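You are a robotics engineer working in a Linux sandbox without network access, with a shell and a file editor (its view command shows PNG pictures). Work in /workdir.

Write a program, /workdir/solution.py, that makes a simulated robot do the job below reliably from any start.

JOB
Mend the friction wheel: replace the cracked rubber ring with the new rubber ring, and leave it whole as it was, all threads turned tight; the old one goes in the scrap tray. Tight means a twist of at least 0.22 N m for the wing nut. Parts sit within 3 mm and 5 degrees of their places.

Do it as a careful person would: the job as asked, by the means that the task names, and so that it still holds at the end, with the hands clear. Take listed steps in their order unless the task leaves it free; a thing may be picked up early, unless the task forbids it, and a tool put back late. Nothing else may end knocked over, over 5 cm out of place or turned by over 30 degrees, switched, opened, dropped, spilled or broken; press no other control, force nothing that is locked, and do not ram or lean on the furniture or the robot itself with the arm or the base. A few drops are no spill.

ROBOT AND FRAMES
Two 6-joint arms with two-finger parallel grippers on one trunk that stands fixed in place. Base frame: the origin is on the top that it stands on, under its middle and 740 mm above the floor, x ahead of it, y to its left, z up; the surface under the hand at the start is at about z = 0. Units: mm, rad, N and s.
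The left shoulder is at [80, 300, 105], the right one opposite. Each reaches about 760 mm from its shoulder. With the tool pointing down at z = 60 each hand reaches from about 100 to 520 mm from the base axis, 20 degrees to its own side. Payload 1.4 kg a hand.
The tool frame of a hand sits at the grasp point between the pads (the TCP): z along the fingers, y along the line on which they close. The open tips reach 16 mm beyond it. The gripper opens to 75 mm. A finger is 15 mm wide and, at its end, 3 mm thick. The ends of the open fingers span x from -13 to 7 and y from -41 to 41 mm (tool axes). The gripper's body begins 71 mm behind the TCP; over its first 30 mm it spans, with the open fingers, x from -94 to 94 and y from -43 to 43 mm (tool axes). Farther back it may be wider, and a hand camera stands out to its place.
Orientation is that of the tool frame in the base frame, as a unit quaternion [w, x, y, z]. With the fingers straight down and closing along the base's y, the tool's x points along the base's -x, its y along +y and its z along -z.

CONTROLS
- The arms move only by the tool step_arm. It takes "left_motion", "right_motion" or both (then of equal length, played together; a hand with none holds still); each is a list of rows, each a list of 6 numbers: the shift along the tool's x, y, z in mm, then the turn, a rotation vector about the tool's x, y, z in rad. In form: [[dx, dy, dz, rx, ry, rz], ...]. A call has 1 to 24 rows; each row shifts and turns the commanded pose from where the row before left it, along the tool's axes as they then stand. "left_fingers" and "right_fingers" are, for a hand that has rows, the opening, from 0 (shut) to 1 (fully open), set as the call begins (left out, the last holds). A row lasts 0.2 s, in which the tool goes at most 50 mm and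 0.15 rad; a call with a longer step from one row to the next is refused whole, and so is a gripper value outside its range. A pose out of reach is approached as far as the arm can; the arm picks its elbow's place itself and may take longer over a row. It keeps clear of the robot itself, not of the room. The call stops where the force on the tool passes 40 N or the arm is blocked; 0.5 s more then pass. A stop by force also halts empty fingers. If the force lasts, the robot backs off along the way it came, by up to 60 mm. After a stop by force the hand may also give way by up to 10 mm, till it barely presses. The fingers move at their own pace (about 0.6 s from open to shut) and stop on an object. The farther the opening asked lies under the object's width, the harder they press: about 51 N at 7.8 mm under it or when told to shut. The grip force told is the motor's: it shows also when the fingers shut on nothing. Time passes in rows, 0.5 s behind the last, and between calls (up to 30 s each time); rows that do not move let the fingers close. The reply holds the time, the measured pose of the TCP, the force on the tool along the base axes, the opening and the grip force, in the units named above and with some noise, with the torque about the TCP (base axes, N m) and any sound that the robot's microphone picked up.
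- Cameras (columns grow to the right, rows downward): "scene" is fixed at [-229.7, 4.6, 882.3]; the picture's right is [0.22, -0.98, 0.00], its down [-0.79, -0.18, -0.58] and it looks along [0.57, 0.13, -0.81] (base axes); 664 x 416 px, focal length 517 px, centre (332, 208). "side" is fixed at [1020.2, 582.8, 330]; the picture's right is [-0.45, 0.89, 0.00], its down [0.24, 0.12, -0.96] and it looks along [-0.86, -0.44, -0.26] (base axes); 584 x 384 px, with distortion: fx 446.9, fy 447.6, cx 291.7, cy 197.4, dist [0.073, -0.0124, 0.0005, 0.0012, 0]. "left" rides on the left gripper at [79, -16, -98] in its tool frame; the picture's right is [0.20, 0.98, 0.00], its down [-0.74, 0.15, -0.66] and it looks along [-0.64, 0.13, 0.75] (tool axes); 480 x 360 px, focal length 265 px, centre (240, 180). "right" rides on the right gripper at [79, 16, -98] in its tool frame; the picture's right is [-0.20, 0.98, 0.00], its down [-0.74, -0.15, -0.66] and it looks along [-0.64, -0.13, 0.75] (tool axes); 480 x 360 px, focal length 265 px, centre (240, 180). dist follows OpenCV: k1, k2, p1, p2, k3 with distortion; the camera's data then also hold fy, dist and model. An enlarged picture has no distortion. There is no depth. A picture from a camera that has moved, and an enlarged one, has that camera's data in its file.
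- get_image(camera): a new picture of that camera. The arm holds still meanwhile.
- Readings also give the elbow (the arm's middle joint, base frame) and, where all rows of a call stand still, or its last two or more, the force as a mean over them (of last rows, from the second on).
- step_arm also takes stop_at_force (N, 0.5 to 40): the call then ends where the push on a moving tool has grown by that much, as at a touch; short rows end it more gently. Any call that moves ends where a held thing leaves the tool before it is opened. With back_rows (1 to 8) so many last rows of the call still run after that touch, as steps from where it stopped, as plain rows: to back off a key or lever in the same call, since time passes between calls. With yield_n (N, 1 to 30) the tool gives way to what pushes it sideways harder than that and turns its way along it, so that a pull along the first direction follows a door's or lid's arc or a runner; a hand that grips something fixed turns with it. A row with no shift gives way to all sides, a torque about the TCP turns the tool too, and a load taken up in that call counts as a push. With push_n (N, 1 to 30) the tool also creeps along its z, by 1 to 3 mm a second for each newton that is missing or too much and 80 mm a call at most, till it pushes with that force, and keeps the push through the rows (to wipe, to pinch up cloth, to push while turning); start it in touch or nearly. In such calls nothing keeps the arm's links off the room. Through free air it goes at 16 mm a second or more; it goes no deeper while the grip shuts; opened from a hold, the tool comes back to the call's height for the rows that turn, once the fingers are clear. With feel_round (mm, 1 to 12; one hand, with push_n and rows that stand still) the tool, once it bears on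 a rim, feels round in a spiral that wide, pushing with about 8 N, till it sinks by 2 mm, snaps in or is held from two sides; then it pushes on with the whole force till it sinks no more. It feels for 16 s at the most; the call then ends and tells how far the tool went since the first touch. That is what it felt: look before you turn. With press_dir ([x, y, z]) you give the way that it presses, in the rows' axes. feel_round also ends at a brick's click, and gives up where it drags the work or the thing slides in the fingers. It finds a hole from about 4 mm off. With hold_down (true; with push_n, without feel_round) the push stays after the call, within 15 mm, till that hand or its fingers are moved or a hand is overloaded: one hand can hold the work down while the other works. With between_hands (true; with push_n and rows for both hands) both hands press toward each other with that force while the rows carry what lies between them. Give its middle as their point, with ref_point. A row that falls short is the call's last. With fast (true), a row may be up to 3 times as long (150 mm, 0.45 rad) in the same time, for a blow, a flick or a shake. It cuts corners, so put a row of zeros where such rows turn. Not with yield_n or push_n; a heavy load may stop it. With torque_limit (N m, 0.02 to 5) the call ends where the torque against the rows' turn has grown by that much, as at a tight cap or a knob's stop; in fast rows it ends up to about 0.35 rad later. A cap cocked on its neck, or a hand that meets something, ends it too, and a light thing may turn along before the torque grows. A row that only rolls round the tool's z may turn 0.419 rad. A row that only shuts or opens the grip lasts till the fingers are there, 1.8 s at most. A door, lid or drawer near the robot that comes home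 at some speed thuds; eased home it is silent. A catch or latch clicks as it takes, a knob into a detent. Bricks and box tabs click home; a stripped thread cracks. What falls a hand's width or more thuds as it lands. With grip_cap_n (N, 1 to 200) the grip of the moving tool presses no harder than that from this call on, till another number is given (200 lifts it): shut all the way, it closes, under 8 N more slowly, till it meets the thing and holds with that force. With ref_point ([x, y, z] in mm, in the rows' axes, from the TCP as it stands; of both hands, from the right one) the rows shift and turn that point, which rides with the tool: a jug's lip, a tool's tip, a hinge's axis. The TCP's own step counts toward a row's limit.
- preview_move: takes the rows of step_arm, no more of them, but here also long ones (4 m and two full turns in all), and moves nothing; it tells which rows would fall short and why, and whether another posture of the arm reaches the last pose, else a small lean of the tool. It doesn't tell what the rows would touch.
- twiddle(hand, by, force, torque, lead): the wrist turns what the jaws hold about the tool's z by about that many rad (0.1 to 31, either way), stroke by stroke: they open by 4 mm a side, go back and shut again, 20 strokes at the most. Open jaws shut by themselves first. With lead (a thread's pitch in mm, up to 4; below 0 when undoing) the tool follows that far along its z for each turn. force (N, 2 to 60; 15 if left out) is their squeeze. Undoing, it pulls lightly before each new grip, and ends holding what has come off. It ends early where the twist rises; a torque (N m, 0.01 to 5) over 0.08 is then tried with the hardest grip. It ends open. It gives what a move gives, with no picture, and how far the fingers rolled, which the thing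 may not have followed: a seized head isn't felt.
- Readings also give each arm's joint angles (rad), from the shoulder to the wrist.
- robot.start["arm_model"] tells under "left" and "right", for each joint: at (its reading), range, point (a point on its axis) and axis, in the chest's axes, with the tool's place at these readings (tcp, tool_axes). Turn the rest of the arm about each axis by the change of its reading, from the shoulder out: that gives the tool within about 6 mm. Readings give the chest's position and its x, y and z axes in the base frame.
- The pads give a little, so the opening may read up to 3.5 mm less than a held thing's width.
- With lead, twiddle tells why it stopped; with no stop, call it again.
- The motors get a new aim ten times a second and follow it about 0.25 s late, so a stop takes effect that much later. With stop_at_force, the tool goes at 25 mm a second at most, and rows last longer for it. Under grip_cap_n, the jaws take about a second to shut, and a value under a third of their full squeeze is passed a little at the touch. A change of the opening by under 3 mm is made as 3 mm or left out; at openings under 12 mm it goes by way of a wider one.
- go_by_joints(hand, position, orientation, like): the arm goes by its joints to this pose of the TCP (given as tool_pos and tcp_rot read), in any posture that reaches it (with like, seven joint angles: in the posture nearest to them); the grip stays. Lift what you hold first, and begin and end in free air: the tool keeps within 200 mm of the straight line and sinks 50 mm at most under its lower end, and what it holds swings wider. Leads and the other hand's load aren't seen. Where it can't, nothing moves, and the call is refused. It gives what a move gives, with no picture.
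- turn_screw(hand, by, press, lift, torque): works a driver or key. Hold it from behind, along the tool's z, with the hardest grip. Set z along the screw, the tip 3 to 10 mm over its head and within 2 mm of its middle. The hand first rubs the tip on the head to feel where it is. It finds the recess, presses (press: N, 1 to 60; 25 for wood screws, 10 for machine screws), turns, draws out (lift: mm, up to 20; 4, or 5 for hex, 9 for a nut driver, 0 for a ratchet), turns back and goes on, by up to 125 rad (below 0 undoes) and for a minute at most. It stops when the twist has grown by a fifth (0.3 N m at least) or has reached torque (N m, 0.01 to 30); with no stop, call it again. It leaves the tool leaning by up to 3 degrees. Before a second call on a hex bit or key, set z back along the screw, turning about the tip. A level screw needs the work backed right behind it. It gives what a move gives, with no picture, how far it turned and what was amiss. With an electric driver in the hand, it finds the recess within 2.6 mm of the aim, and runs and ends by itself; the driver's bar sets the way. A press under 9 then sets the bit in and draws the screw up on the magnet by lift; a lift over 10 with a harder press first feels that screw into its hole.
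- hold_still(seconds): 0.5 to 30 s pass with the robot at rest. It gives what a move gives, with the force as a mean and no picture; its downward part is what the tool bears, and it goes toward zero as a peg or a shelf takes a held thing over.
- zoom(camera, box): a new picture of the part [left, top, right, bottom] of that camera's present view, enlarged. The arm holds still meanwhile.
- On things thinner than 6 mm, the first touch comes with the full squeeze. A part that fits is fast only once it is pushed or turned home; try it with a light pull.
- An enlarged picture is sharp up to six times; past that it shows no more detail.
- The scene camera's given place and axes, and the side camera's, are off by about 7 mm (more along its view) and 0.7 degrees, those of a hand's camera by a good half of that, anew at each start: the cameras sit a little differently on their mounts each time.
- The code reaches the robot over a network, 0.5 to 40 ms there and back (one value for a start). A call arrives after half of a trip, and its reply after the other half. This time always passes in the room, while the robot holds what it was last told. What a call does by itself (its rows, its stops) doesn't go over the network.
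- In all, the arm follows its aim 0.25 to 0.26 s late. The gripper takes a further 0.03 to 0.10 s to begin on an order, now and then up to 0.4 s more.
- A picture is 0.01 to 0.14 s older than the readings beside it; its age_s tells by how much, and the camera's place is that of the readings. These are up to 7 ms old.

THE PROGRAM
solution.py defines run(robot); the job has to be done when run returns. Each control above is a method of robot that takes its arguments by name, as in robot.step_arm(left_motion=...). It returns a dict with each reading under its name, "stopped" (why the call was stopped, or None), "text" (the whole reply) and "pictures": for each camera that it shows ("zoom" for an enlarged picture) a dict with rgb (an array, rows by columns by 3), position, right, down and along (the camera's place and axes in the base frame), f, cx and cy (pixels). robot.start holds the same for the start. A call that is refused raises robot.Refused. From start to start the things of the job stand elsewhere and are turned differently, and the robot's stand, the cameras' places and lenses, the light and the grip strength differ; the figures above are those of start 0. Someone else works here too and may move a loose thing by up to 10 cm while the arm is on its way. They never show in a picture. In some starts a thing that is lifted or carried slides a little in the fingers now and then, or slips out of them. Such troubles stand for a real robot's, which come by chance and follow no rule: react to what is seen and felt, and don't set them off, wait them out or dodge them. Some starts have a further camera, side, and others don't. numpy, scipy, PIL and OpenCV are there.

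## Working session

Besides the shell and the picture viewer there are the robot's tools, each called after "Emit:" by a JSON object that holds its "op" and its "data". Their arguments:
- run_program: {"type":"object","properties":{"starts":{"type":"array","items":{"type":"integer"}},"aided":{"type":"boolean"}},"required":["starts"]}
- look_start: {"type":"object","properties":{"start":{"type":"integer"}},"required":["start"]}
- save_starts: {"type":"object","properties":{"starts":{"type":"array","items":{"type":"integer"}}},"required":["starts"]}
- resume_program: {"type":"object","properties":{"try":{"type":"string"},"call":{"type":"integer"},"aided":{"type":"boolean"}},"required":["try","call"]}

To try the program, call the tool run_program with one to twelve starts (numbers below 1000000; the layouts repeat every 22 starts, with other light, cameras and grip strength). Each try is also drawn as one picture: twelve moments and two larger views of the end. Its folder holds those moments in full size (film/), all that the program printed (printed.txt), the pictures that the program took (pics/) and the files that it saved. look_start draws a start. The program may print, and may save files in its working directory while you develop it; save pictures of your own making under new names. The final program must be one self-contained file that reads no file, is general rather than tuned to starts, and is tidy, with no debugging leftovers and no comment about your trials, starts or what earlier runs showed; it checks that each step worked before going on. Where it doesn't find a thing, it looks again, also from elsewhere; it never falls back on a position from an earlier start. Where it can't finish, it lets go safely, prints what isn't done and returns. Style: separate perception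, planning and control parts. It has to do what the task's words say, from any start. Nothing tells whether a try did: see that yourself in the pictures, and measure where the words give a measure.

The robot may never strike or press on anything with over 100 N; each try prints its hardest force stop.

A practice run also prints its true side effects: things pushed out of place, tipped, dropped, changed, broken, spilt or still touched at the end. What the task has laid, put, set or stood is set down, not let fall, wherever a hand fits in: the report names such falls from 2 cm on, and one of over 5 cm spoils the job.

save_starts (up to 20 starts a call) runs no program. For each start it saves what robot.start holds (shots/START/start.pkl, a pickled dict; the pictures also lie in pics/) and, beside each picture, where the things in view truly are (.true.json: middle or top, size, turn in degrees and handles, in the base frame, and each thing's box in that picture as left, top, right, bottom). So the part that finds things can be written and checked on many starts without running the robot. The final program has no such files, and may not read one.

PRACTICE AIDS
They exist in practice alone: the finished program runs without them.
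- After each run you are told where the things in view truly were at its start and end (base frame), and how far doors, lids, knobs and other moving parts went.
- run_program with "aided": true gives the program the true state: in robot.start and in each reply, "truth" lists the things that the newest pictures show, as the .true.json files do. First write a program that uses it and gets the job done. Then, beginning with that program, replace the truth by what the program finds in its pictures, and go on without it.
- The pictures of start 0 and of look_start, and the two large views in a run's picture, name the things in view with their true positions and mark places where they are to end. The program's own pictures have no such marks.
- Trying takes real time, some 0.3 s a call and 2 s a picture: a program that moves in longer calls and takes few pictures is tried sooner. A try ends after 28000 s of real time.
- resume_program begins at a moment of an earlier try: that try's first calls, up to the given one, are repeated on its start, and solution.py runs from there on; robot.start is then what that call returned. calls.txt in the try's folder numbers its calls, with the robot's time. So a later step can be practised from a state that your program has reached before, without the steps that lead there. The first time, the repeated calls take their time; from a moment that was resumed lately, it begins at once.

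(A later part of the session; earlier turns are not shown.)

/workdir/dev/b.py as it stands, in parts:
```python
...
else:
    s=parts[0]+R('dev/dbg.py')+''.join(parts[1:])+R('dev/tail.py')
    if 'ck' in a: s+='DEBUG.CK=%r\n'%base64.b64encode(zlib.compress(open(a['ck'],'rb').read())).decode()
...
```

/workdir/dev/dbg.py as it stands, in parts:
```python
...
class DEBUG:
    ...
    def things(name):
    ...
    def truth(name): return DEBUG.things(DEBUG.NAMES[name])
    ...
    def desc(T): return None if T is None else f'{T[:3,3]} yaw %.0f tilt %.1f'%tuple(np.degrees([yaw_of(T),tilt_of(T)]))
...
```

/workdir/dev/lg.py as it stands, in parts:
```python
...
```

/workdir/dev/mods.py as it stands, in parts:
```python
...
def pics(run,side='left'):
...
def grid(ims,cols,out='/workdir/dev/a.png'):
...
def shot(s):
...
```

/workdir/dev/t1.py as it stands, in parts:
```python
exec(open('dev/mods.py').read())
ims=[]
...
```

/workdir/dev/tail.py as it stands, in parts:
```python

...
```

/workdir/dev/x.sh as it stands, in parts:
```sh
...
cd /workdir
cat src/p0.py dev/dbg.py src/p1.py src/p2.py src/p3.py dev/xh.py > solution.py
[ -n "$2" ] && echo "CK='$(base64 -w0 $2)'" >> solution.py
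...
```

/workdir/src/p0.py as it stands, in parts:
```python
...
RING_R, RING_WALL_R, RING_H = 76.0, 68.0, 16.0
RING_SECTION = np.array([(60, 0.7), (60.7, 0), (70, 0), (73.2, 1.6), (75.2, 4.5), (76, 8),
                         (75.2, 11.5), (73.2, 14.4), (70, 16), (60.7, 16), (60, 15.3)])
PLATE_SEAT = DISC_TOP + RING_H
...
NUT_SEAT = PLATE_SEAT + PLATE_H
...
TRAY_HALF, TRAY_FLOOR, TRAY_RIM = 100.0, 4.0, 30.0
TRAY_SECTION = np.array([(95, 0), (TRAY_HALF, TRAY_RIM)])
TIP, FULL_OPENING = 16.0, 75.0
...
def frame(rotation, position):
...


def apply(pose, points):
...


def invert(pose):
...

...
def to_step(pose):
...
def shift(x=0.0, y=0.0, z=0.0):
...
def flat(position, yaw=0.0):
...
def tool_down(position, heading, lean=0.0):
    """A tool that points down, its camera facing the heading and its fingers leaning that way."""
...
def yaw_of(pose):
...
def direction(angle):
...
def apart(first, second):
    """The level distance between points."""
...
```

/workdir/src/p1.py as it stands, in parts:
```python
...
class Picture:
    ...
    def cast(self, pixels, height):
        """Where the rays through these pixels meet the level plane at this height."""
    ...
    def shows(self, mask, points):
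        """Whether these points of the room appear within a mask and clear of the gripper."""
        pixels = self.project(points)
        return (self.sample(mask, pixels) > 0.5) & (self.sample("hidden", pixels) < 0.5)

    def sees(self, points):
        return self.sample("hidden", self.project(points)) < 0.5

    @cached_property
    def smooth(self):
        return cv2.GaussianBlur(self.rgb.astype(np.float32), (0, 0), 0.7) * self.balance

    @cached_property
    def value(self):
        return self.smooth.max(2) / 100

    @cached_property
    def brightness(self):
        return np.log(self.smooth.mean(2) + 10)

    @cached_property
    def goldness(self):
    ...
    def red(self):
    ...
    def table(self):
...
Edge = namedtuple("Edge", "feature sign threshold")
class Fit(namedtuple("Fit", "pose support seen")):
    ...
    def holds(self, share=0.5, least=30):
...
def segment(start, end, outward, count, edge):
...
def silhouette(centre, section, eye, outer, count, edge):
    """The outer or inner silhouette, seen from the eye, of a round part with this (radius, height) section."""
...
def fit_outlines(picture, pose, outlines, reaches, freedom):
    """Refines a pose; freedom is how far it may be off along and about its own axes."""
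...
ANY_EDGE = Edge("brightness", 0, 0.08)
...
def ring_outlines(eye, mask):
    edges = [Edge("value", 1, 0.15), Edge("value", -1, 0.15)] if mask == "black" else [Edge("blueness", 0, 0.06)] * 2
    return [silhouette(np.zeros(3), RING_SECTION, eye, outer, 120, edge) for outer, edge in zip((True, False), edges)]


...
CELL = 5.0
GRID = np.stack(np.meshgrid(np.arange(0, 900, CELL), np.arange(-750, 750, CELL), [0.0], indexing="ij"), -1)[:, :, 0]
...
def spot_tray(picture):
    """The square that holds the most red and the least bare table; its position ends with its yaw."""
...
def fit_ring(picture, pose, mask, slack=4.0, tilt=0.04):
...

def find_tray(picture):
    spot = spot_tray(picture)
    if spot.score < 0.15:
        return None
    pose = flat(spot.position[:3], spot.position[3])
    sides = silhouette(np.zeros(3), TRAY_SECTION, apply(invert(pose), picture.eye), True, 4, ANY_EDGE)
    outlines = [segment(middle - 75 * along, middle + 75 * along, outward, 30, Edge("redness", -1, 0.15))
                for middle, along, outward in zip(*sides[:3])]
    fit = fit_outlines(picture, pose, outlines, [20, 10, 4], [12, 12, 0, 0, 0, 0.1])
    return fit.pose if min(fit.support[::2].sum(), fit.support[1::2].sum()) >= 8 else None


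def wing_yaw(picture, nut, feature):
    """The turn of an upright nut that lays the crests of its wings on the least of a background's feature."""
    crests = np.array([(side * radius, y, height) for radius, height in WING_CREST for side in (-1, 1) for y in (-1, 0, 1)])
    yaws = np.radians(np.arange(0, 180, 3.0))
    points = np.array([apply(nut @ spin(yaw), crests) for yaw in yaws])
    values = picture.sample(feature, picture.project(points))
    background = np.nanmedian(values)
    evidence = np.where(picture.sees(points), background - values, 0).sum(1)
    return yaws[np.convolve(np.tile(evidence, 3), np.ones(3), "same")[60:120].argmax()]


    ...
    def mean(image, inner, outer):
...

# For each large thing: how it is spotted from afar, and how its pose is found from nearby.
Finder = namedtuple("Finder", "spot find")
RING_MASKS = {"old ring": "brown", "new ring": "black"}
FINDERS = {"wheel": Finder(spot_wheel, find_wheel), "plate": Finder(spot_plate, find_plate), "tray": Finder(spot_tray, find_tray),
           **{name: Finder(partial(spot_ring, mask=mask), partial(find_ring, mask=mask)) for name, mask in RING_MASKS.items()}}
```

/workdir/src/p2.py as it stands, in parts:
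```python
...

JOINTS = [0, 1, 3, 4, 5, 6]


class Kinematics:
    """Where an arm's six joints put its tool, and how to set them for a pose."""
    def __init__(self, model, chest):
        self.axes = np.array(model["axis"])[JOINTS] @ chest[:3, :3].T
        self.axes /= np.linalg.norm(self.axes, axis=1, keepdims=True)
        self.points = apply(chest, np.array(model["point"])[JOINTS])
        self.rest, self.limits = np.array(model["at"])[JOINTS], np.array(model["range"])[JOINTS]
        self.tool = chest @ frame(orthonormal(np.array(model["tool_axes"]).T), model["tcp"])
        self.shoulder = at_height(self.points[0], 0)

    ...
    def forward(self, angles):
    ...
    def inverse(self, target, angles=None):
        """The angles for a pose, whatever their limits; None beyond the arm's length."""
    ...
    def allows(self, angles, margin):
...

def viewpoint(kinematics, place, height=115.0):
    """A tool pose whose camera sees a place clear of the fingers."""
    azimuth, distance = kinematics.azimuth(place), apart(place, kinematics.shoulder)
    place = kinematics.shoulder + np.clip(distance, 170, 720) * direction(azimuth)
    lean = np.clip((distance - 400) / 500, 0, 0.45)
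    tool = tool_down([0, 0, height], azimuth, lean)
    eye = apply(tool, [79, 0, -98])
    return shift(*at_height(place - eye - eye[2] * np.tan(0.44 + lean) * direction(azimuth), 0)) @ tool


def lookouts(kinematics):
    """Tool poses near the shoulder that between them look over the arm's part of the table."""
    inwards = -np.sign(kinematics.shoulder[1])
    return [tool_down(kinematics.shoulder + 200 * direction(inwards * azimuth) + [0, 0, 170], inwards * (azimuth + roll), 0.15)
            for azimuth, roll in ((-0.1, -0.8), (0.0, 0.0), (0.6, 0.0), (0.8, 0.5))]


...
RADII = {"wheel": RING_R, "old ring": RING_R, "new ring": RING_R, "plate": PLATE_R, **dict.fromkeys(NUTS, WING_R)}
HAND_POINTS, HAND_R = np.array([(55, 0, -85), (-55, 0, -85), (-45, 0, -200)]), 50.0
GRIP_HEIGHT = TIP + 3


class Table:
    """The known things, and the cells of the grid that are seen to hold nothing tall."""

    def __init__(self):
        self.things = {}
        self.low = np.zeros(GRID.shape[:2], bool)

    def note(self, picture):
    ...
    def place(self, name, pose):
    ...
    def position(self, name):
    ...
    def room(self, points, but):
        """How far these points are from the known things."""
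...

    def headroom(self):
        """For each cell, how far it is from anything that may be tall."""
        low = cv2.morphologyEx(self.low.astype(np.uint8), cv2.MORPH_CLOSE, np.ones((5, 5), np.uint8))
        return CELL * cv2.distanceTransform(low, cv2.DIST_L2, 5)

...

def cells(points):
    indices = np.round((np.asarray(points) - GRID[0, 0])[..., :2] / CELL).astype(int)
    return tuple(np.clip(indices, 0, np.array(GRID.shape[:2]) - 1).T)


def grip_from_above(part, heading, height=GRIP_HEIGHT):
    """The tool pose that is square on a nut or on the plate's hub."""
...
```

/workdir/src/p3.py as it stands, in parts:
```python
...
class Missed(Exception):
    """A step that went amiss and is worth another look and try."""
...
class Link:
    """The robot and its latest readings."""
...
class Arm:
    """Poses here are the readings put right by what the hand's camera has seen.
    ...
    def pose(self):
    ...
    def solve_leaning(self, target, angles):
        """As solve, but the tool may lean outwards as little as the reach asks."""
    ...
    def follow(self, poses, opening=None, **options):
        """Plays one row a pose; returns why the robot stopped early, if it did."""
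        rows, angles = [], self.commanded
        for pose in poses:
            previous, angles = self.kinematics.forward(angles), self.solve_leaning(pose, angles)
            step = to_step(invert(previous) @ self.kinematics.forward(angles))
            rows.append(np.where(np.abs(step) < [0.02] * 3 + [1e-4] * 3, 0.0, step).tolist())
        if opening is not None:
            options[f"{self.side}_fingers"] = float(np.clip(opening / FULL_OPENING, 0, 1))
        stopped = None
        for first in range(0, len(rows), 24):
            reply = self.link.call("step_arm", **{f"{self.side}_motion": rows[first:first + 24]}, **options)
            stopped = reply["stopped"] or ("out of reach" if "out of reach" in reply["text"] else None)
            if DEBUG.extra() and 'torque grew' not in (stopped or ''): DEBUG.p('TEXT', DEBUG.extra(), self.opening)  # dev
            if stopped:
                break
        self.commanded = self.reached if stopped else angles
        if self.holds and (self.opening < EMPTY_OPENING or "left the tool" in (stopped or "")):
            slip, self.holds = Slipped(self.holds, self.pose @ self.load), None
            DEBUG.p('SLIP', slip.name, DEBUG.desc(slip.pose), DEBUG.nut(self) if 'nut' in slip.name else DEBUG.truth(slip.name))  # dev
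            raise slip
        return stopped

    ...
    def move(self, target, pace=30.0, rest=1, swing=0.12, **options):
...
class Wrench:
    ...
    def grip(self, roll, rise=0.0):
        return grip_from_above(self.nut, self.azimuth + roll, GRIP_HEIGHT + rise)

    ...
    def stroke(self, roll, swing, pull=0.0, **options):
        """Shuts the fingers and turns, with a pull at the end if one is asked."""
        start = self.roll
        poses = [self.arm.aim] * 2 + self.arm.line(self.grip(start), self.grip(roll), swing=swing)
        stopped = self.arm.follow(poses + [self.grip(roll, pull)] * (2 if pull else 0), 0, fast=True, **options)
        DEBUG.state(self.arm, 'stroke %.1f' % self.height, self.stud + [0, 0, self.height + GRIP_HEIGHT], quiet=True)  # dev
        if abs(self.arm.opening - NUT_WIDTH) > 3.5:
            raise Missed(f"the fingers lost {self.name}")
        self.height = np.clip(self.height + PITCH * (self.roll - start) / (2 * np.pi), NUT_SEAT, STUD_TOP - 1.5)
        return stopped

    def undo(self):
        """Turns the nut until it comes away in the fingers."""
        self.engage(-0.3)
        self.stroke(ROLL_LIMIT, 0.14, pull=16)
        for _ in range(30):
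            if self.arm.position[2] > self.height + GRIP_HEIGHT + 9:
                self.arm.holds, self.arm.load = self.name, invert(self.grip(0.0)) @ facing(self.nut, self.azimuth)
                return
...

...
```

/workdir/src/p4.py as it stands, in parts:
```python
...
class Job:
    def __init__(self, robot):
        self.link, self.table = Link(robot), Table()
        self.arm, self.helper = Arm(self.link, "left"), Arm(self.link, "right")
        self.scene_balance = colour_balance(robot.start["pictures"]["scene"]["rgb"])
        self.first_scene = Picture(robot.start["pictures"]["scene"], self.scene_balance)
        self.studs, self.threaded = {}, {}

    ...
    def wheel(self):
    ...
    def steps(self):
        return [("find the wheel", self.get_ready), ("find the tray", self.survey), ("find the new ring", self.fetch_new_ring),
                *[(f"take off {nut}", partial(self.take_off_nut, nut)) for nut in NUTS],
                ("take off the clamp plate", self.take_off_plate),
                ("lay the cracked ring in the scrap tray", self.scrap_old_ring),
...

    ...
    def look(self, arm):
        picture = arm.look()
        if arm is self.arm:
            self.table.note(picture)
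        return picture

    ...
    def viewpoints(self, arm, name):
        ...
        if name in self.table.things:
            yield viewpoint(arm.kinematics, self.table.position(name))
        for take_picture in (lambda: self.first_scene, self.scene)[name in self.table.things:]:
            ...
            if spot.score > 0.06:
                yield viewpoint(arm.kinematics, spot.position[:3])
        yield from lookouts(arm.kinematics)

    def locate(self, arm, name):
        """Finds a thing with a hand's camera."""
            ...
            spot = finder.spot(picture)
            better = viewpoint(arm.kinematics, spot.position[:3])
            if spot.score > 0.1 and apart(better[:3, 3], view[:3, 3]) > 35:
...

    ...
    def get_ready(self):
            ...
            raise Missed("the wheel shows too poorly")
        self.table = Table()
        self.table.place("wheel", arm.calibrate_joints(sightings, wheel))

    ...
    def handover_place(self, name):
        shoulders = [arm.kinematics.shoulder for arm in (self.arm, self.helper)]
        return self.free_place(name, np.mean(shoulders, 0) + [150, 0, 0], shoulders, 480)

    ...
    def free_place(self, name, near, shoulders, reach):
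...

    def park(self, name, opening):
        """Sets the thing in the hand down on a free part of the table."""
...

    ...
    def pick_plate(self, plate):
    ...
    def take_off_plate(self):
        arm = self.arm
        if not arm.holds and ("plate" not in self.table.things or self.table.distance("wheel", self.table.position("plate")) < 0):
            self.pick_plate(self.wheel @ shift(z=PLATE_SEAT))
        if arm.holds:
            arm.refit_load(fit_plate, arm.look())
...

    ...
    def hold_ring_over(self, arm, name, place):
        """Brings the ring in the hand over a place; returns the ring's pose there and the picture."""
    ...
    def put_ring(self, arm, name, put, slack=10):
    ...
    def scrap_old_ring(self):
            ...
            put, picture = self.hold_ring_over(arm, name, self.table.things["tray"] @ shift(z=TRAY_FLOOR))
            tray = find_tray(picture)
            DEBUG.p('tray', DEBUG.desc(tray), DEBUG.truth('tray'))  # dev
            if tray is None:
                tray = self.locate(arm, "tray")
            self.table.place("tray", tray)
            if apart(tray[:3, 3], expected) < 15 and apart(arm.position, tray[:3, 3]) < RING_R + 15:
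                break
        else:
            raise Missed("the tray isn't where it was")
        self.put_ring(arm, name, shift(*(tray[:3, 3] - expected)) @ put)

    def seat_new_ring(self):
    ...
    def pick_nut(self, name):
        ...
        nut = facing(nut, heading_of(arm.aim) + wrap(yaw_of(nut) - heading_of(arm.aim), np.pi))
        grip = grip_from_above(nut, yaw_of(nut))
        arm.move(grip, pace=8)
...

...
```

View /workdir/dev/a.png

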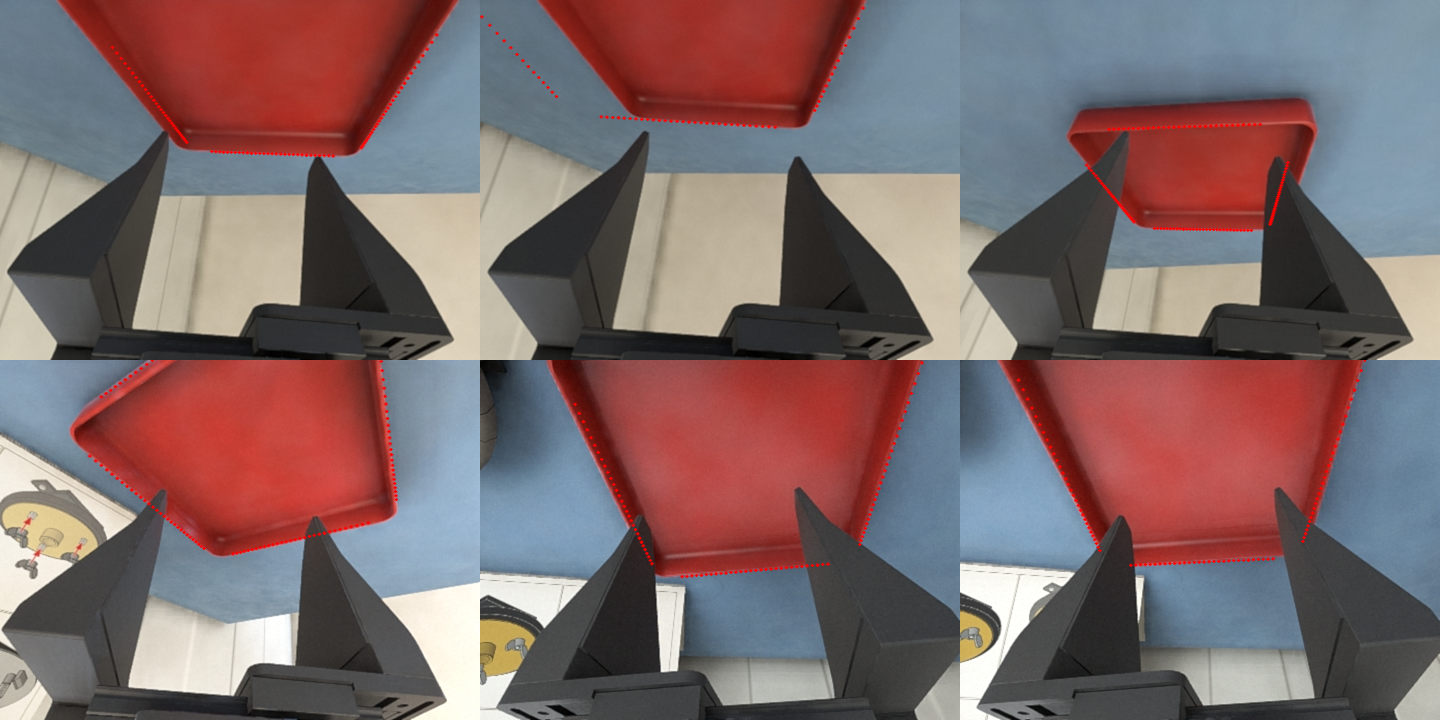

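```bash
cd /workdir; cat > dev/t_map.py <<'EOF'
exec(open('dev/mods.py').read())
ims=[]
for a in sys.argv[1:]:
    run,k=a.split(':')
    C=pickle.load(open(f'runs/{run}/ck_{k}.pkl','rb'))
    t=Table();t.__dict__.update(C['table'])
    im=np.zeros(GRID.shape[:2]+(3,),np.uint8)
    im[t.low]=(120,80,40);im[t.headroom()>125]=(200,150,90)
    im[t.room(GRID,[])<0]=(0,200,255)
    sh=C['arm']['kin']['shoulder']
    for r in (200,370): im[abs(apart(GRID,sh)-r)<3]=(0,0,255)
    im=cv2.resize(im[::-1,::-1],None,fx=2,fy=2,interpolation=cv2.INTER_NEAREST)
    cv2.putText(im,a,(3,14),0,0.5,(255,255,255),1)
    ims.append(im)
grid(ims,2)
EOF
python dev/t_map.py 017_start0:15 017_start1:11 017_start8:11 017_start9:10 017_start21:10 017_start11:14; cat runs/017_start0/out.txt | tail -8; python dev/lg.py 017_start4 19 20;python dev/lg.py 017_start4 219 224
```

```text
[20 31s] locate tray 0.74 [422.6 335.1   0. ] yaw 32 tilt 0.0 [([446, 331, 15], -147.0, 0)]
[28 40s] ===== find the new ring (ck 15)
[29 43s] TEXT ['left hand out of reach, approached as far as the arm can: row 12 (row 12: the arm would meet the other arm; short by 28.0 mm and 0.035 rad)'] 74.9
[30 43s] locate new ring 0.78 [ 238.7 -268.3    9.9] yaw -0 tilt 1.3 [([258, -267, 8], 77.0, 0)]
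[34 52s] camera [12 12 12 12 12 11 11 11] [12 12 12 12 12 12 12 12] [ 76.7  14.6 -95.9]
[36 53s] locate new ring 0.68 [ 263.7 -274.     0.5] yaw 0 tilt 4.1 [([258, -267, 8], 77.0, 0)]
[36 53s] FAILED there is no room on the table for the new ring
[42 61s] real 90.74669146537781
19 step_arm 21 {'left_fingers': 1.0} t30.6 [609.5 416.3 112.4] h12 o 74.9 F [-2.0, 0.5, -0.7] T 0.01  ([427.0, 241.0, 59.0], -135.0, 0)
20 get_image
219 step_arm 2 {'left_fingers': 1.0} t473.8 [284.6 394.1 114.5] h22 o 74.6 F [0.6, -0.4, -0.4] T -0.01  ([400.0, 324.0, 10.0], 162.0, 0)
220 get_image
221 step_arm 12 {'left_fingers': 1.0} t477.3 [590.  436.2  98.3] h14 o 74.6 F [2.8, 0.3, 0.9] T 0.0  ([400.0, 324.0, 10.0], 162.0, 0)
222 get_image
223 step_arm 4 {} t478.9 [535.  392.7 104.1] h11 o 74.6 F [-3.8, -0.6, -2.0] T 0.02  ([400.0, 324.0, 10.0], 162.0, 0)
224 get_image
```

View /workdir/dev/a.png

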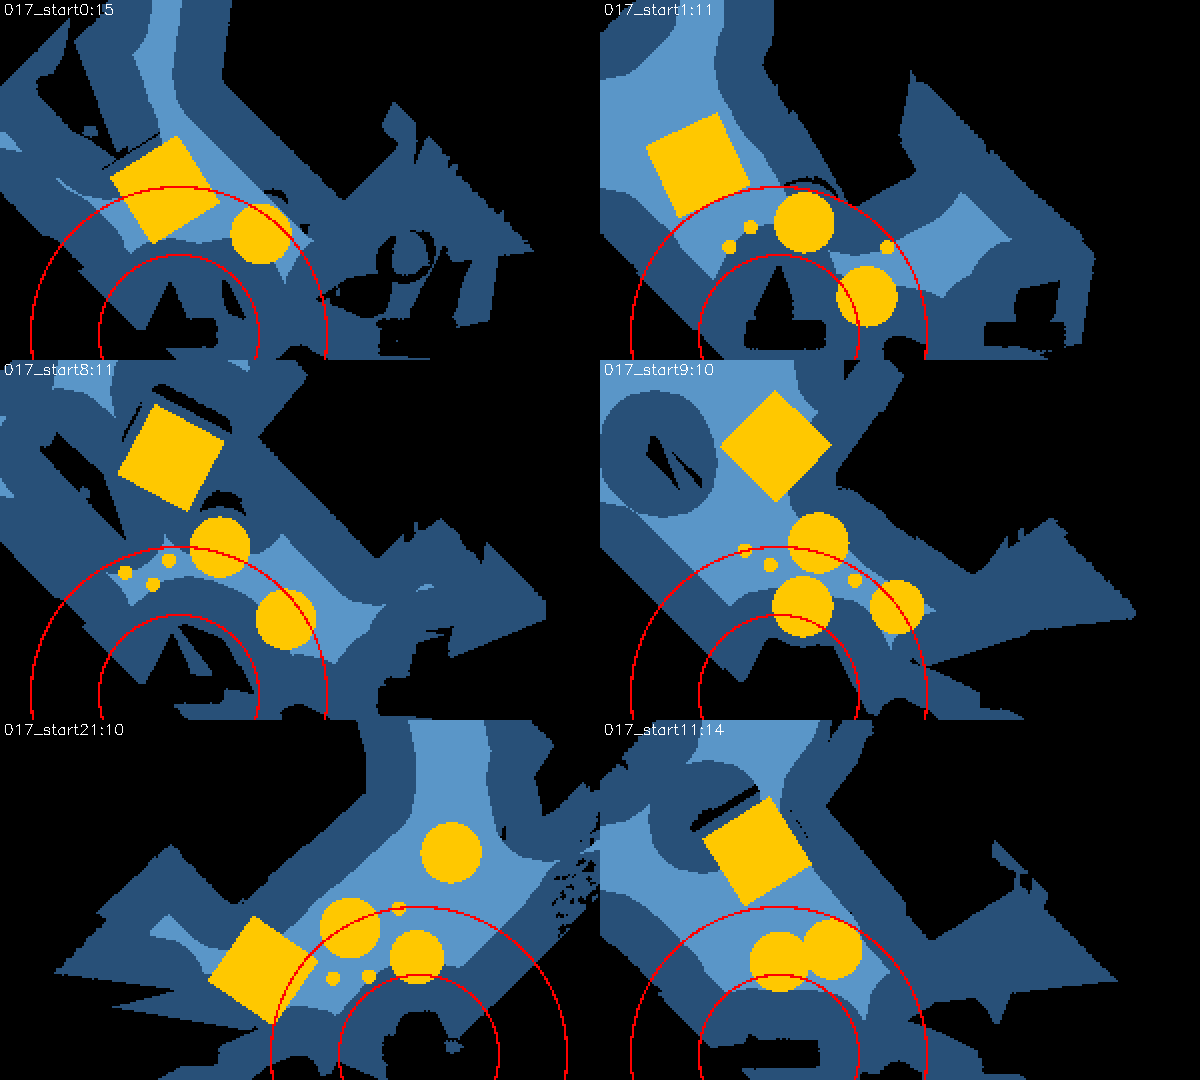

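```bash
cd /workdir; cat > dev/t1.py <<'EOF'
exec(open('dev/mods.py').read())
L=pickle.load(open('runs/017_start4/log.pkl','rb'))
for p in pics('017_start4'):
    if p.index in (20,222,224):
        raw=L[p.index][2]['pictures']['left']
        print(p.index,p.eye,p.pose[:3,2],'raw',raw['position'],raw['along'],p.tool[:3,3],p.cast([[240,150],[240,120],[130,120]],30))
        print(L[p.index-1][2]['left_joint angles'],p.red.mean(),p.table.mean())
print([l for l in open('runs/017_start4/out.txt') if 'offsets' in l or 'camera' in l])
EOF
python dev/t1.py; grep -h offsets runs/017*/out.txt | cut -c1-120
```

```text
20 [504.72 381.66 160.38] [ 0.9   0.32 -0.29] raw [497.9 374.5 156.7] [ 0.89  0.33 -0.33] [615.61 422.48 121.2 ] [[792.62 480.79  30.  ]
 [724.23 453.77  30.  ]
 [787.58 351.82  30.  ]]
[-0.199, 1.058, 0.0, 0.314, 1.241, 1.599, -0.009] 0.2544502314814815 0.23527199074074073
222 [490.3  397.77 154.12] [ 0.86  0.35 -0.36] raw [485.1 390.6 151.8] [ 0.85  0.37 -0.39] [596.2  442.49 106.34] [[712.73 486.15  30.  ]
 [664.43 464.07  30.  ]
 [718.01 380.78  30.  ]]
[-0.244, 1.03, 0.0, 0.405, 1.251, 1.597, -0.003] 0.1773900462962963 0.26598958333333333
224 [443.65 361.09 177.13] [ 0.8   0.29 -0.52] raw [437.3 355.3 176.2] [ 0.78  0.3  -0.55] [541.8  397.57 109.79] [[623.96 423.91  30.  ]
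 [588.68 409.62  30.  ]
 [627.75 328.91  30.  ]]
[-0.183, 0.845, 0.0, 0.698, 1.323, 1.597, -0.003] 0.13166087962962963 0.4918923611111111
['[4 6s] camera [12 12  7 12  7 12  8 11] [12 12 12 12 12 12 12 12] [ 77.4 -17.6 -95.9]\n', '[18 24s] offsets [-1.  -0.9  0.4 -2.1 -1.6  0. ] [447.2 200.5   1. ] 105.00548400647173 rms [0.6 0.7 0.7 0.7 0.6 1.1]\n']
[18 25s] offsets [ 0.2 -0.4  1.8  3.4  0.7 -2.9] [312.1  94.7  -0.2] 104.93238302276202 rms [0.8 1.1 1.1 0.4 1.  0.9]
[18 24s] offsets [-0.5 -0.7 -0.  -1.7 -0.6 -1.5] [340.9 236.1   0. ] 105.00177553904815 rms [0.4 0.9 0.8 0.6 0.5 1.2]
[20 24s] offsets [ 0.7 -0.9  1.1  0.9  1.4 -3.6] [324.4 166.8   0. ] 104.70381096832139 rms [0.7 0.6 0.8 0.5 0.6 0.8]
[20 26s] offsets [ 1.2 -0.7  2.2  4.2  0.7  1.7] [339.7 123.2  -0.1] 103.72781443067075 rms [0.4 0.9 0.8 0.4 1.1 0.7]
[18 24s] offsets [ 0.3 -0.7  0.3 -0.7  0.5  1. ] [299.3 127.2   0.3] 104.80218092920886 rms [0.8 0.8 0.6 0.3 0.5 0.6]
[18 24s] offsets [-0.2 -0.8  1.2  0.7 -0.5  2.8] [361.4 126.2  -0.3] 104.65651003093757 rms [0.6 0.6 0.7 0.4 0.7 1. ]
[18 24s] offsets [-0.6 -0.4  0.2 -2.1 -1.2  1.2] [ 377.4 -127.9    0. ] 74.93946075034421 rms [0.4 0.7 1.  0.4 0.8 1.2]
[18 24s] offsets [-0.6 -0.9  0.9 -0.7 -1.  -0.5] [368.  199.9  -0.1] 105.27352619696983 rms [0.6 0.9 0.7 0.3 0.4 0.3]
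[18 24s] offsets [-1.  -0.9  0.4 -2.1 -1.6  0. ] [447.2 200.5   1. ] 105.00548400647173 rms [0.6 0.7 0.7 0.7 0.6 1.1]
[18 24s] offsets [-0.8 -1.   1.4 -0.3 -1.5 -0.8] [435.7 200.    0. ] 105.19519698862578 rms [0.5 1.2 0.9 0.6 0.8 1.1]
[18 23s] offsets [ 1.  -0.7  1.2  1.   1.6 -1.4] [429.3 197.4  -0.1] 104.12296075182199 rms [0.6 1.3 0.5 0.6 0.9 0.7]
[18 24s] offsets [-0.7 -0.8  0.9 -0.9 -1.4 -2.3] [440.1 200.9   0.2] 104.9361227579639 rms [0.5 0.8 0.7 0.5 0.6 0.9]
```

```bash
cd /workdir; python - <<'EOF'
import pickle,numpy as np
np.set_printoptions(precision=2,suppress=True,linewidth=220)
L=pickle.load(open('runs/017_start4/log.pkl','rb'))
for i in (19,221):
    print(np.array(L[i][1]['left_motion'])[-12:]);print(L[i][2]['text'][:420])
for i in (20,222,224): print({k:v for k,v in L[i][2]['pictures']['left'].items() if k!='rgb'}, [k for k in L[i][2]])
print(L[0][2]['arm_model']['left']['range'])
EOF
```

```text
[[ 3.36 13.12 -0.79 -0.02 -0.02 -0.11]
 [ 1.93 13.43 -0.55 -0.02 -0.02 -0.11]
 [ 0.5  13.58 -0.25 -0.02 -0.02 -0.1 ]
 [-0.91 13.58  0.1  -0.03 -0.02 -0.1 ]
 [-2.33 13.47  0.6  -0.04 -0.03 -0.1 ]
 [-3.64 13.17  1.18 -0.04 -0.03 -0.1 ]
 [-4.88 12.72  1.8  -0.04 -0.03 -0.1 ]
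 [-6.02 12.13  2.45 -0.04 -0.03 -0.1 ]
 [-7.05 11.42  3.13 -0.04 -0.03 -0.09]
 [-7.98 10.59  3.81 -0.04 -0.04 -0.09]
 [-8.76  9.66  4.5  -0.04 -0.04 -0.09]
 [ 0.    0.    0.    0.    0.    0.  ]]
t: 30.6
left_tool_pos: [609.5, 416.3, 112.4]
left_tcp_rot: [0.259, -0.096, 0.96, 0.041]
left_contact_force: [-2.0, 0.5, -0.7]
left_wrist_torque: [0.03, -0.04, 0.01]
left_opening: 74.9
left_finger_force: 0.0
left_joint angles: [-0.199, 1.058, 0.0, 0.314, 1.241, 1.599, -0.009]
left_elbow: [305.0, 349.0, 235.1]
right_tool_pos: [258.8, -300.7, 259.2]
right_tcp_rot: [0.292, 0.0, 0.956, -0.001]
right_contact_force: [0.3, 0
[[-27.7   -6.99  -0.85  -0.    -0.04   0.02]
 [-27.87  -6.33   0.31   0.    -0.04   0.02]
 [-27.95  -5.8    1.48   0.    -0.04   0.02]
 [-27.95  -5.35   2.65   0.    -0.04   0.01]
 [-27.88  -4.98   3.82   0.    -0.04   0.01]
 [-27.75  -4.66   4.98   0.    -0.04   0.01]
 [-27.55  -4.39   6.14   0.    -0.04   0.01]
 [-27.3   -4.15   7.29   0.    -0.04   0.01]
 [-26.96  -3.94   8.43   0.    -0.04   0.01]
 [-26.61  -3.77   9.77   0.    -0.07   0.  ]
 [-26.01  -3.64  11.88   0.    -0.1    0.  ]
 [  0.     0.     0.     0.     0.     0.  ]]
t: 477.3
left_tool_pos: [590.0, 436.2, 98.3]
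left_tcp_rot: [0.223, -0.119, 0.967, 0.04]
left_contact_force: [2.8, 0.3, 0.9]
left_wrist_torque: [-0.01, 0.03, 0.0]
left_opening: 74.6
left_finger_force: 0.1
left_joint angles: [-0.244, 1.03, 0.0, 0.405, 1.251, 1.597, -0.003]
left_elbow: [299.2, 359.0, 240.9]
right_tool_pos: [258.9, -300.7, 260.8]
right_tcp_rot: [0.294, 0.001, 0.956, 0.001]
right_contact_force: [0.2, 0.8,
{'position': array([497.9, 374.5, 156.7]), 'right': array([-0.37,  0.93, -0.07]), 'down': array([0.28, 0.19, 0.94]), 'along': array([ 0.89,  0.33, -0.33]), 'f': 265.2, 'cx': 240.0, 'cy': 180.0, 'age_s': 0.016} ['stopped', 'text', 'taken', 'truth', 'pictures']
{'position': array([485.1, 390.6, 151.8]), 'right': array([-0.42,  0.9 , -0.07]), 'down': array([0.33, 0.22, 0.92]), 'along': array([ 0.85,  0.37, -0.39]), 'f': 265.2, 'cx': 240.0, 'cy': 180.0, 'age_s': 0.037} ['stopped', 'text', 'taken', 'truth', 'pictures']
{'position': array([437.3, 355.3, 176.2]), 'right': array([-0.37,  0.93, -0.03]), 'down': array([0.5 , 0.23, 0.83]), 'along': array([ 0.78,  0.3 , -0.55]), 'f': 265.2, 'cx': 240.0, 'cy': 180.0, 'age_s': 0.049} ['stopped', 'text', 'taken', 'truth', 'pictures']
[[-2.58309, 3.01942], [-1.53589, 2.05949], [0.0, 0.0], [0.03491, 3.05433], [-1.53589, 1.53589], [0.03491, 3.10669], [-2.05949, 2.05949]]
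```

```bash
cd /workdir; grep -h "refit" runs/017*/out.txt | cut -c1-70 | head -40; python - <<'EOF'
import re
p=open('src/p1.py').read()
p=p.replace('''    @cached_property
    def gold(self):''','''    @cached_property
    def unlike_brown(self):
        return self.brightness + 3 * np.abs(self.blueness + 0.07)

    @cached_property
    def gold(self):''')
p=p.replace('''    edges = [Edge("value", 1, 0.15), Edge("value", -1, 0.15)] if mask == "black" else [Edge("blueness", 0, 0.06)] * 2
    return [silhouette(np.zeros(3), RING_SECTION, eye, outer, 120, edge) for outer, edge in zip((True, False), edges)]''',
'''    feature = "value" if mask == "black" else "unlike_brown"
    return [silhouette(np.zeros(3), RING_SECTION, eye, sign > 0, 120, Edge(feature, sign, 0.14)) for sign in (1, -1)]''')
i=p.index('def find_tray');j=p.index('def wing_yaw')
p=p[:i]+'''def fit_tray(picture, pose, slack=15.0):
    for reaches in ([2 * slack, slack], [6, 3]):
        sides = silhouette(np.zeros(3), TRAY_SECTION, apply(invert(pose), picture.eye), True, 4, ANY_EDGE)
        outlines = [segment(middle - 80 * along, middle + 80 * along, outward, 30, Edge("redness", -1, 0.15))
                    for middle, along, outward in zip(*sides[:3])]
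        fit = fit_outlines(picture, pose, outlines, reaches, np.array([1, 1, 0.5, 0.001, 0.001, 0.006]) * slack)
        pose = fit.pose
    return pose if (fit.support >= 6).sum() >= 3 and fit.holds(0.6) else None


def find_tray(picture):
    spot = spot_tray(picture)
    return fit_tray(picture, flat(spot.position[:3], spot.position[3])) if spot.score > 0.15 else None


'''+p[j:]
p=p.replace('''# For each large thing: how it is spotted from afar, and how its pose is found from nearby.
Finder = namedtuple("Finder", "spot find")''','''# For each large thing: how it is spotted from afar, and how and from what height its pose is found.
Finder = namedtuple("Finder", "spot find height", defaults=[220.0])''').replace('"tray": Finder(spot_tray, find_tray),','"tray": Finder(spot_tray, find_tray, 300.0),')
open('src/p1.py','w').write(p)

p=open('src/p2.py').read()
p=p.replace('''JOINTS = [0, 1, 3, 4, 5, 6]
''','''JOINTS = [0, 1, 3, 4, 5, 6]
ELBOW, LEAST_BEND = 2, 0.3
''')
p=p.replace('''        self.tool = chest @''','''        self.limits[ELBOW, 0] = LEAST_BEND
        self.tool = chest @''')
i=p.index('def viewpoint');j=p.index('def lookouts')
p=p[:i]+'''def viewpoint(kinematics, place, height=220.0):
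    """A tool pose in easy reach whose camera, at this height, sees a place clear of the fingers."""
    azimuth = kinematics.azimuth(place)
    distance = np.clip(apart(place, kinematics.shoulder), 0.5 * height + 60, 800)
    for lean in np.arange(0, 0.7, 0.05):
        tool = tool_down([0, 0, 0], azimuth, lean)
        eye = kinematics.shoulder + (distance - height * np.tan(0.5 + lean)) * direction(azimuth) + [0, 0, height]
        tool = shift(*(eye - apply(tool, [79, 0, -98]))) @ tool
        angles = kinematics.inverse(tool)
        if kinematics.allows(angles, 0.05) and angles[ELBOW] > 0.8:
            break
    return tool


'''+p[j:]
i=p.index('    def headroom');j=p.index('def cells')
p=p[:i]+'''    def clearance(self, ignored):
        """For each cell, how far it is from any unseen patch that is wider than so many cells."""
        low = self.low | (apart(GRID, [80, 300]) < 190) | (apart(GRID, [80, -300]) < 190)
        low = cv2.morphologyEx(low.astype(np.uint8), cv2.MORPH_CLOSE, np.ones((ignored, ignored), np.uint8))
        return np.minimum(CELL * cv2.distanceTransform(low, cv2.DIST_L2, 5), apart(GRID, [0, 0]) - MAST_R)

    def headroom(self):
        return self.clearance(15)

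    def parking_place(self, name, near, shoulders, reach):
        """The free place for a thing that lies nearest to a point and within reach of these shoulders."""
        room, footing, headroom = self.room(GRID, [name]) - RADII[name], self.clearance(7) - RADII[name], self.headroom()
        distances = np.array([apart(GRID, shoulder) for shoulder in shoulders])
        for squeeze in (0, 10, 20):
            free = (room > 37 - squeeze) & (footing > 30 - squeeze) & (headroom > 125 - squeeze)
            free &= (distances.min(0) > 205 - squeeze) & (distances.max(0) < reach + squeeze)
            if free.any():
                return GRID[free][apart(GRID[free], near).argmin()]
        return None


'''+p[j:]
p=p.replace('''GRIP_HEIGHT = TIP + 3
''','''MAST_R = 50.0
GRIP_HEIGHT = TIP + 3
''')
p=p.replace('''    def __init__(self):
        self.things = {}
        self.low = np.zeros(GRID.shape[:2], bool)''','''    def __init__(self, shoulders):
        self.things = {}
        self.low = np.any([apart(GRID, shoulder) < 150 for shoulder in shoulders], 0)''')
p=p.replace('''        low = self.low | (apart(GRID, [80, 300]) < 190) | (apart(GRID, [80, -300]) < 190)
        low = cv2.morphologyEx(low.astype''','''        low = cv2.morphologyEx(self.low.astype''')
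open('src/p2.py','w').write(p)

p=open('src/p3.py').read()
p=p.replace('''            previous, angles = self.kinematics.forward(angles), self.solve_leaning(pose, angles)
            step = to_step(invert(previous) @ self.kinematics.forward(angles))
            rows.append(np.where(np.abs(step) < [0.02] * 3 + [1e-4] * 3, 0.0, step).tolist())
''','''            previous, angles = angles, self.solve_leaning(pose, angles)
            rows += joint_rows(self.kinematics, previous, angles)
''')
p=p.replace('''        return grip_from_above(self.nut, self.azimuth + roll, GRIP_HEIGHT + rise)''','''        """The fingers reach as low on the nut as the plate lets them."""
        return grip_from_above(self.nut, self.azimuth + roll, GRIP_HEIGHT + rise - min(self.height - NUT_SEAT, 2.5))''')
p=p.replace('''            if self.arm.position[2] > self.height + GRIP_HEIGHT + 9:
''','''            if self.comes_away():
''')
p=p.replace('''    def undo(self):''','''    def comes_away(self):
        """Whether the nut, which is being pulled, follows a further pull."""
        for pull, rise in ((0, 5.5), (30, 15)):
            if pull:
                self.arm.move(self.grip(self.roll, pull))
            if self.arm.position[2] < self.grip(0.0)[2, 3] + rise:
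                return False
        return True

    def undo(self):''')
p=p.replace("self.stud + [0, 0, self.height + GRIP_HEIGHT], quiet=True)","self.grip(0.0)[:3, 3], quiet=True)")
open('src/p3.py','w').write(p)

p=open('src/p2.py').read()
p=p.replace('''def viewpoint(''','''def joint_rows(kinematics, start, target):
    """The rows from one set of angles to another, so many that only the last joint moves fast."""
    count = max(1, int(np.ceil(np.abs(target - start)[:-1].max() / 0.13)))
    poses = [kinematics.forward(angles) for angles in np.linspace(start, target, count + 1)]
    steps = np.array([to_step(invert(first) @ second) for first, second in zip(poses, poses[1:])])
    return np.where(np.abs(steps) < [0.02] * 3 + [1e-4] * 3, 0.0, steps).tolist()


def viewpoint(''')
open('src/p2.py','w').write(p)

p=open('src/p4.py').read()
p=p.replace('''        self.link, self.table = Link(robot), Table()
        self.arm, self.helper = Arm(self.link, "left"), Arm(self.link, "right")
''','''        self.link = Link(robot)
        self.arm, self.helper = Arm(self.link, "left"), Arm(self.link, "right")
        self.shoulders = [self.arm.kinematics.shoulder, self.helper.kinematics.shoulder]
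        self.table = Table(self.shoulders)
''').replace("self.table = Table()","self.table = Table(self.shoulders)")
p=p.replace('''        if arm is self.arm:
            self.table.note(picture)''','''        self.table.note(picture)''')
p=p.replace("yield viewpoint(arm.kinematics, self.table.position(name))","yield viewpoint(arm.kinematics, self.table.position(name), FINDERS[name].height)")
p=p.replace("yield viewpoint(arm.kinematics, spot.position[:3])","yield viewpoint(arm.kinematics, spot.position[:3], FINDERS[name].height)")
p=p.replace("better = viewpoint(arm.kinematics, spot.position[:3])","better = viewpoint(arm.kinematics, spot.position[:3], finder.height)")
p=p.replace('''        shoulders = [arm.kinematics.shoulder for arm in (self.arm, self.helper)]
        return self.free_place(name, np.mean(shoulders, 0) + [150, 0, 0], shoulders, 480)''','''        return self.free_place(name, np.mean(self.shoulders, 0) + [150, 0, 0], self.shoulders, 480)''')
p=p.replace('''("find the new ring", self.fetch_new_ring),
''','''("find the new ring", self.fetch_new_ring),
                ("find room for the clamp plate", self.reserve_room),
''')
p=p.replace('''    def park(self, name, opening):''','''    def reserve_room(self):
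        self.table.place("plate", flat(self.free_place("plate", self.wheel[:3, 3], [self.arm.kinematics.shoulder], 370)))

    def park(self, name, opening):''')
p=p.replace('''        if not arm.holds and ("plate" not in self.table.things or self.table.distance("wheel", self.table.position("plate")) < 0):
            self.pick_plate(self.wheel @ shift(z=PLATE_SEAT))
''','''        if not arm.holds and self.plate_on_wheel:
            self.pick_plate(self.wheel @ shift(z=PLATE_SEAT))
            self.plate_on_wheel = False
''').replace("self.studs, self.threaded = {}, {}","self.studs, self.threaded, self.plate_on_wheel = {}, {}, True")
p=p.replace('''            tray = find_tray(picture)
            DEBUG.p('tray', DEBUG.desc(tray), DEBUG.truth('tray'))  # dev
            if tray is None:
                tray = self.locate(arm, "tray")
            self.table.place("tray", tray)
            if apart(tray[:3, 3], expected) < 15 and apart(arm.position, tray[:3, 3]) < RING_R + 15:
                break
        else:
            raise Missed("the tray isn't where it was")
        self.put_ring(arm, name, shift(*(tray[:3, 3] - expected)) @ put)
''','''            tray = fit_tray(picture, self.table.things["tray"], 8.0)
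            DEBUG.p('tray', DEBUG.desc(tray), DEBUG.truth('tray'))  # dev
            if tray is not None and apart(tray[:3, 3], expected) < 20:
                break
            self.locate(arm, "tray")
            if apart(self.table.position("tray"), expected) < 8:
                put, _ = self.hold_ring_over(arm, name, self.table.things["tray"] @ shift(z=TRAY_FLOOR))
                break
        else:
            raise Missed("the tray isn't where it was")
        self.put_ring(arm, name, put, 14)
''')
p=p.replace('''        grip = grip_from_above(nut, yaw_of(nut))''','''        grip = grip_from_above(nut, yaw_of(nut), GRIP_HEIGHT - 1)''')
open('src/p4.py','w').write(p)
for f in ('dev/tail.py','dev/t_map.py'):
    s=open(f).read().replace('Table()','Table.__new__(Table)');open(f,'w').write(s)
EOF
cat > dev/t1.py <<'EOF'
exec(open('dev/mods.py').read())
for s in (3,6,9,21):
    run=f'017_start{s}'
    i=int([l for l in open(f'runs/{run}/out.txt') if '] close' in l and 'None' in l][0][1:].split()[0])
    p=[p for p in pics(run) if p.index==i][0]
    T=pickle.load(open(f'runs/{run}/ck_10.pkl','rb'))['table']['things']
    r=fit_ring(p,T['old ring'],'brown');print(DEBUG.desc(r),DEBUG.desc(T['old ring']))
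    pic,pose,os_=DEBUG.fit
    f=fit_outlines(p,pose,os_,[2],[4,4,4,.04,.04,0]);print(f.support,f.seen)
for run,idx in (('017_start4',(20,222,224)),('016_start14',(20,)),('017_start21',(20,215))):
    for p in pics(run):
        if p.index in idx: print(run,p.index,DEBUG.desc(find_tray(p)))
S,T=shot(4)
k=Kinematics(S['arm_model']['left'],frame(np.array(S['chest axes']).T,S['chest position']))
for h in (220,300):
  for d in (150,250,350,450,550,650,750):
    t=viewpoint(k,k.shoulder+[d,0,0],h);print(h,d,t[:3,3]-k.shoulder,'lean %.2f'%np.arccos(-t[2,2]),k.inverse(t))
for lean in (0,.3,.55,.65,.72):
    print(lean,[max(d for d in range(200,800,5) if k.allows(k.inverse(tool_down(k.shoulder+[d,0,z],0,lean)),0.03)) for z in (20,65,100)])
EOF
python dev/t1.py;python dev/t_map.py 017_start0:15 017_start1:11 017_start8:11 017_start9:10 017_start21:10 017_start11:14; cat dev/t_plan.py
```

```text
[67 144s] refit [-2.7 -0.3  4.6 -0.   2.6 -0. ]
[117 262s] refit [-2.  -0.   1.  -0.   2.5 -0. ]
[167 381s] refit [-3.1 -0.3  3.4 -0.   3.1  0. ]
[187 404s] refit [0.8 1.4 1.  0.6 0.5 7.8]
[107 222s] refit [-2.6 -0.2  0.3  0.   1.   0. ]
[68 161s] refit [-1.  -0.4  2.2  0.   1.5  0. ]
[44 66s] refit [ 5.5 -0.3  1.2 -0.3  0.1 -0. ]
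[119 223s] refit [-1.5 -0.2  3.2 -0.   2.4 -0. ]
[69 154s] refit [-1.3  0.3  0.2 -0.   1.3  0. ]
[123 283s] refit [-2.2  0.3  0.8  0.   1.7  0. ]
[177 406s] refit [-1.8  0.4  1.4 -0.   1.5  0. ]
[199 432s] refit [-0.3 -0.4  0.6  0.4 -0.1  0.1]
[45 64s] refit [ 4.4 -0.6  0.5  0.9 -0.2 -0. ]
[132 245s] refit [-2.5 -0.4  2.   0.   1.6 -0. ]
[197 401s] refit [-2.5 -0.5  1.3  0.   1.5  0. ]
[263 559s] refit [-0.7 -0.4  2.2  0.   1.7  0. ]
[285 585s] refit [ 0.2  0.2  0.2  0.6 -0.   3.8]
[67 148s] refit [-1.8 -0.6  3.3  0.   2.8 -0. ]
[132 298s] refit [-1.  -0.5  2.4  0.   2.5  0. ]
[184 433s] refit [-1.7 -0.5  2.7 -0.   3.  -0. ]
[206 459s] refit [ 0.  -0.3  1.3  0.6 -0.   0.3]
[45 65s] refit [ 3.7 -0.6  0.1  0.3  0.1 -0. ]
[166 307s] refit [-1.9 -0.4  1.7  0.   2.2  0. ]
[219 439s] refit [-2.7 -0.3  3.8 -0.   2.7  0. ]
[273 568s] refit [-2.4 -0.4  4.8  0.   2.4 -0. ]
[293 594s] refit [-0.1 -0.1  0.2 -0.2  0.6  6.3]
[69 143s] refit [-2.7 -0.3  2.7 -0.   2.1  0. ]
[120 261s] refit [-0.9 -0.3  0.5 -0.   2.5 -0. ]
[171 380s] refit [-1.9 -0.3  1.8 -0.   2.2  0. ]
[191 404s] refit [ 0.3 -0.5  0.1 -0.1  0.4  7.4]
[67 144s] refit [-1.5 -0.3  3.1 -0.   2.6  0. ]
[119 267s] refit [-2.4 -0.3  2.9 -0.   3.1 -0. ]
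[168 387s] refit [-0.2 -0.3  2.9 -0.   2.5  0. ]
[190 413s] refit [-0.4 -0.   0.9  0.4 -0.   0.1]
[366.46 199.61  31.75] yaw 105 tilt 0.9 [367.99 199.93  30.  ] yaw 105 tilt 0.0
[61 62] [62 83]
[435.43 198.68  31.01] yaw 105 tilt 0.3 [435.69 199.98  30.  ] yaw 105 tilt 0.0
[39 54] [67 95]
[438.71 201.02  29.58] yaw 105 tilt 0.6 [440.06 200.92  30.  ] yaw 105 tilt 0.0
[53 52] [60 72]
[ 377.23 -127.38   32.13] yaw 75 tilt 0.2 [ 377.41 -127.94   30.  ] yaw 75 tilt 0.0
[72 85] [ 76 105]
017_start4 20 [674.44 447.73   9.13] yaw 30 tilt 1.2
017_start4 222 None
017_start4 224 None
016_start14 20 [585.83 264.03   1.79] yaw 35 tilt 1.2
017_start21 20 [269.96  82.1    4.77] yaw 55 tilt 0.6
017_start21 215 [271.28  81.38   5.18] yaw 55 tilt 0.6
220 150 [128.81   0.   122.  ] lean 0.00 [ 0.   -0.38  2.15  1.38  1.57  0.  ]
220 250 [208.81   0.   122.  ] lean 0.00 [ 0.   -0.07  1.91  1.31  1.57  0.  ]
220 350 [308.81   0.   122.  ] lean 0.00 [0.   0.31 1.48 1.35 1.57 0.  ]
220 450 [387.88   0.   130.38] lean 0.10 [0.   0.56 1.08 1.41 1.57 0.  ]
220 550 [427.91   0.   149.72] lean 0.30 [0.   0.53 1.04 1.27 1.57 0.  ]
220 650 [456.12   0.   166.12] lean 0.45 [0.   0.5  1.04 1.14 1.57 0.  ]
220 750 [485.04   0.   177.74] lean 0.55 [0.   0.54 0.97 1.08 1.57 0.  ]
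300 150 [-338.15    0.    269.79] lean 0.65 None
300 250 [-298.15    0.    269.79] lean 0.65 None
300 350 [-198.15    0.    269.79] lean 0.65 [-3.14  0.27  1.    2.52  1.57 -3.14]
300 450 [271.31   0.   224.59] lean 0.25 [0.   0.01 1.4  1.49 1.57 0.  ]
300 550 [316.31   0.   235.03] lean 0.35 [0.   0.1  1.26 1.42 1.57 0.  ]
300 650 [382.88   0.   240.5 ] lean 0.40 [0.   0.35 0.93 1.46 1.57 0.  ]
300 750 [399.09   0.   251.87] lean 0.50 [0.   0.33 0.94 1.37 1.57 0.  ]
0 [460, 435, 405]
0.3 [540, 520, 505]
0.55 [600, 585, 570]
0.65 [625, 610, 600]
0.72 [645, 630, 615]
from mods import *
import time
for s in range(22):
    S,T=shot(s)
    class R: start=S
    c=lambda n:at_height(T[n]['centre'],0)
    arm=Arm(Link(R),'left' if c('clamp plate')[1]>0 else 'right');tb=Table()
    lf=T['leaflet'];loc=np.abs(apply(invert(flat(c('leaflet'),np.radians(lf['yaw']))),GRID))
    tb.low=~((loc[...,0]<210)&(loc[...,1]<97))&(apart(GRID,[0,0])>70)&(apart(GRID,[60,300])>90)&(apart(GRID,[60,-300])>90)
    W=flat(c('clamp plate'),np.radians(T['clamp plate']['yaw']));tb.place('wheel',W);tb.place('tray',flat(c('scrap tray'),np.radians(T['scrap tray']['yaw'])));tb.place('new ring',flat(c('new rubber ring')))
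    out=[]
    for k,n in enumerate(NUTS+['plate']):
        p=tb.parking_place(n,apply(W,STUDS[k]) if k<3 else W[:3,3],[arm.kinematics.shoulder]);out.append(None if p is None else int(apart(p,W[:3,3])))
        if p is not None: tb.place(n,flat(p))
    t=time.time()
    a=plan_ring_move(arm,tb,'old ring',W@shift(z=30),tb.things['tray']@shift(z=4));pa=a and DEBUG.plan
    b=plan_ring_move(arm,tb,'new ring',tb.things['new ring'],W@shift(z=30));pb=b and DEBUG.plan
    def lean(v):
        for l in np.arange(0,0.9,0.05):
            if arm.solve(arm.kinematics.leaning(v,l)) is not None: return round(l,2)
    print(s,out,pa,pb,'%.1fs'%(time.time()-t),[lean(viewpoint(arm.kinematics,tb.position(n))) for n in('wheel','tray','new ring')],[lean(v) for v in lookouts(arm.kinematics)],lean(tool_down(arm.kinematics.shoulder+[200,0,260],0,.6)))
```

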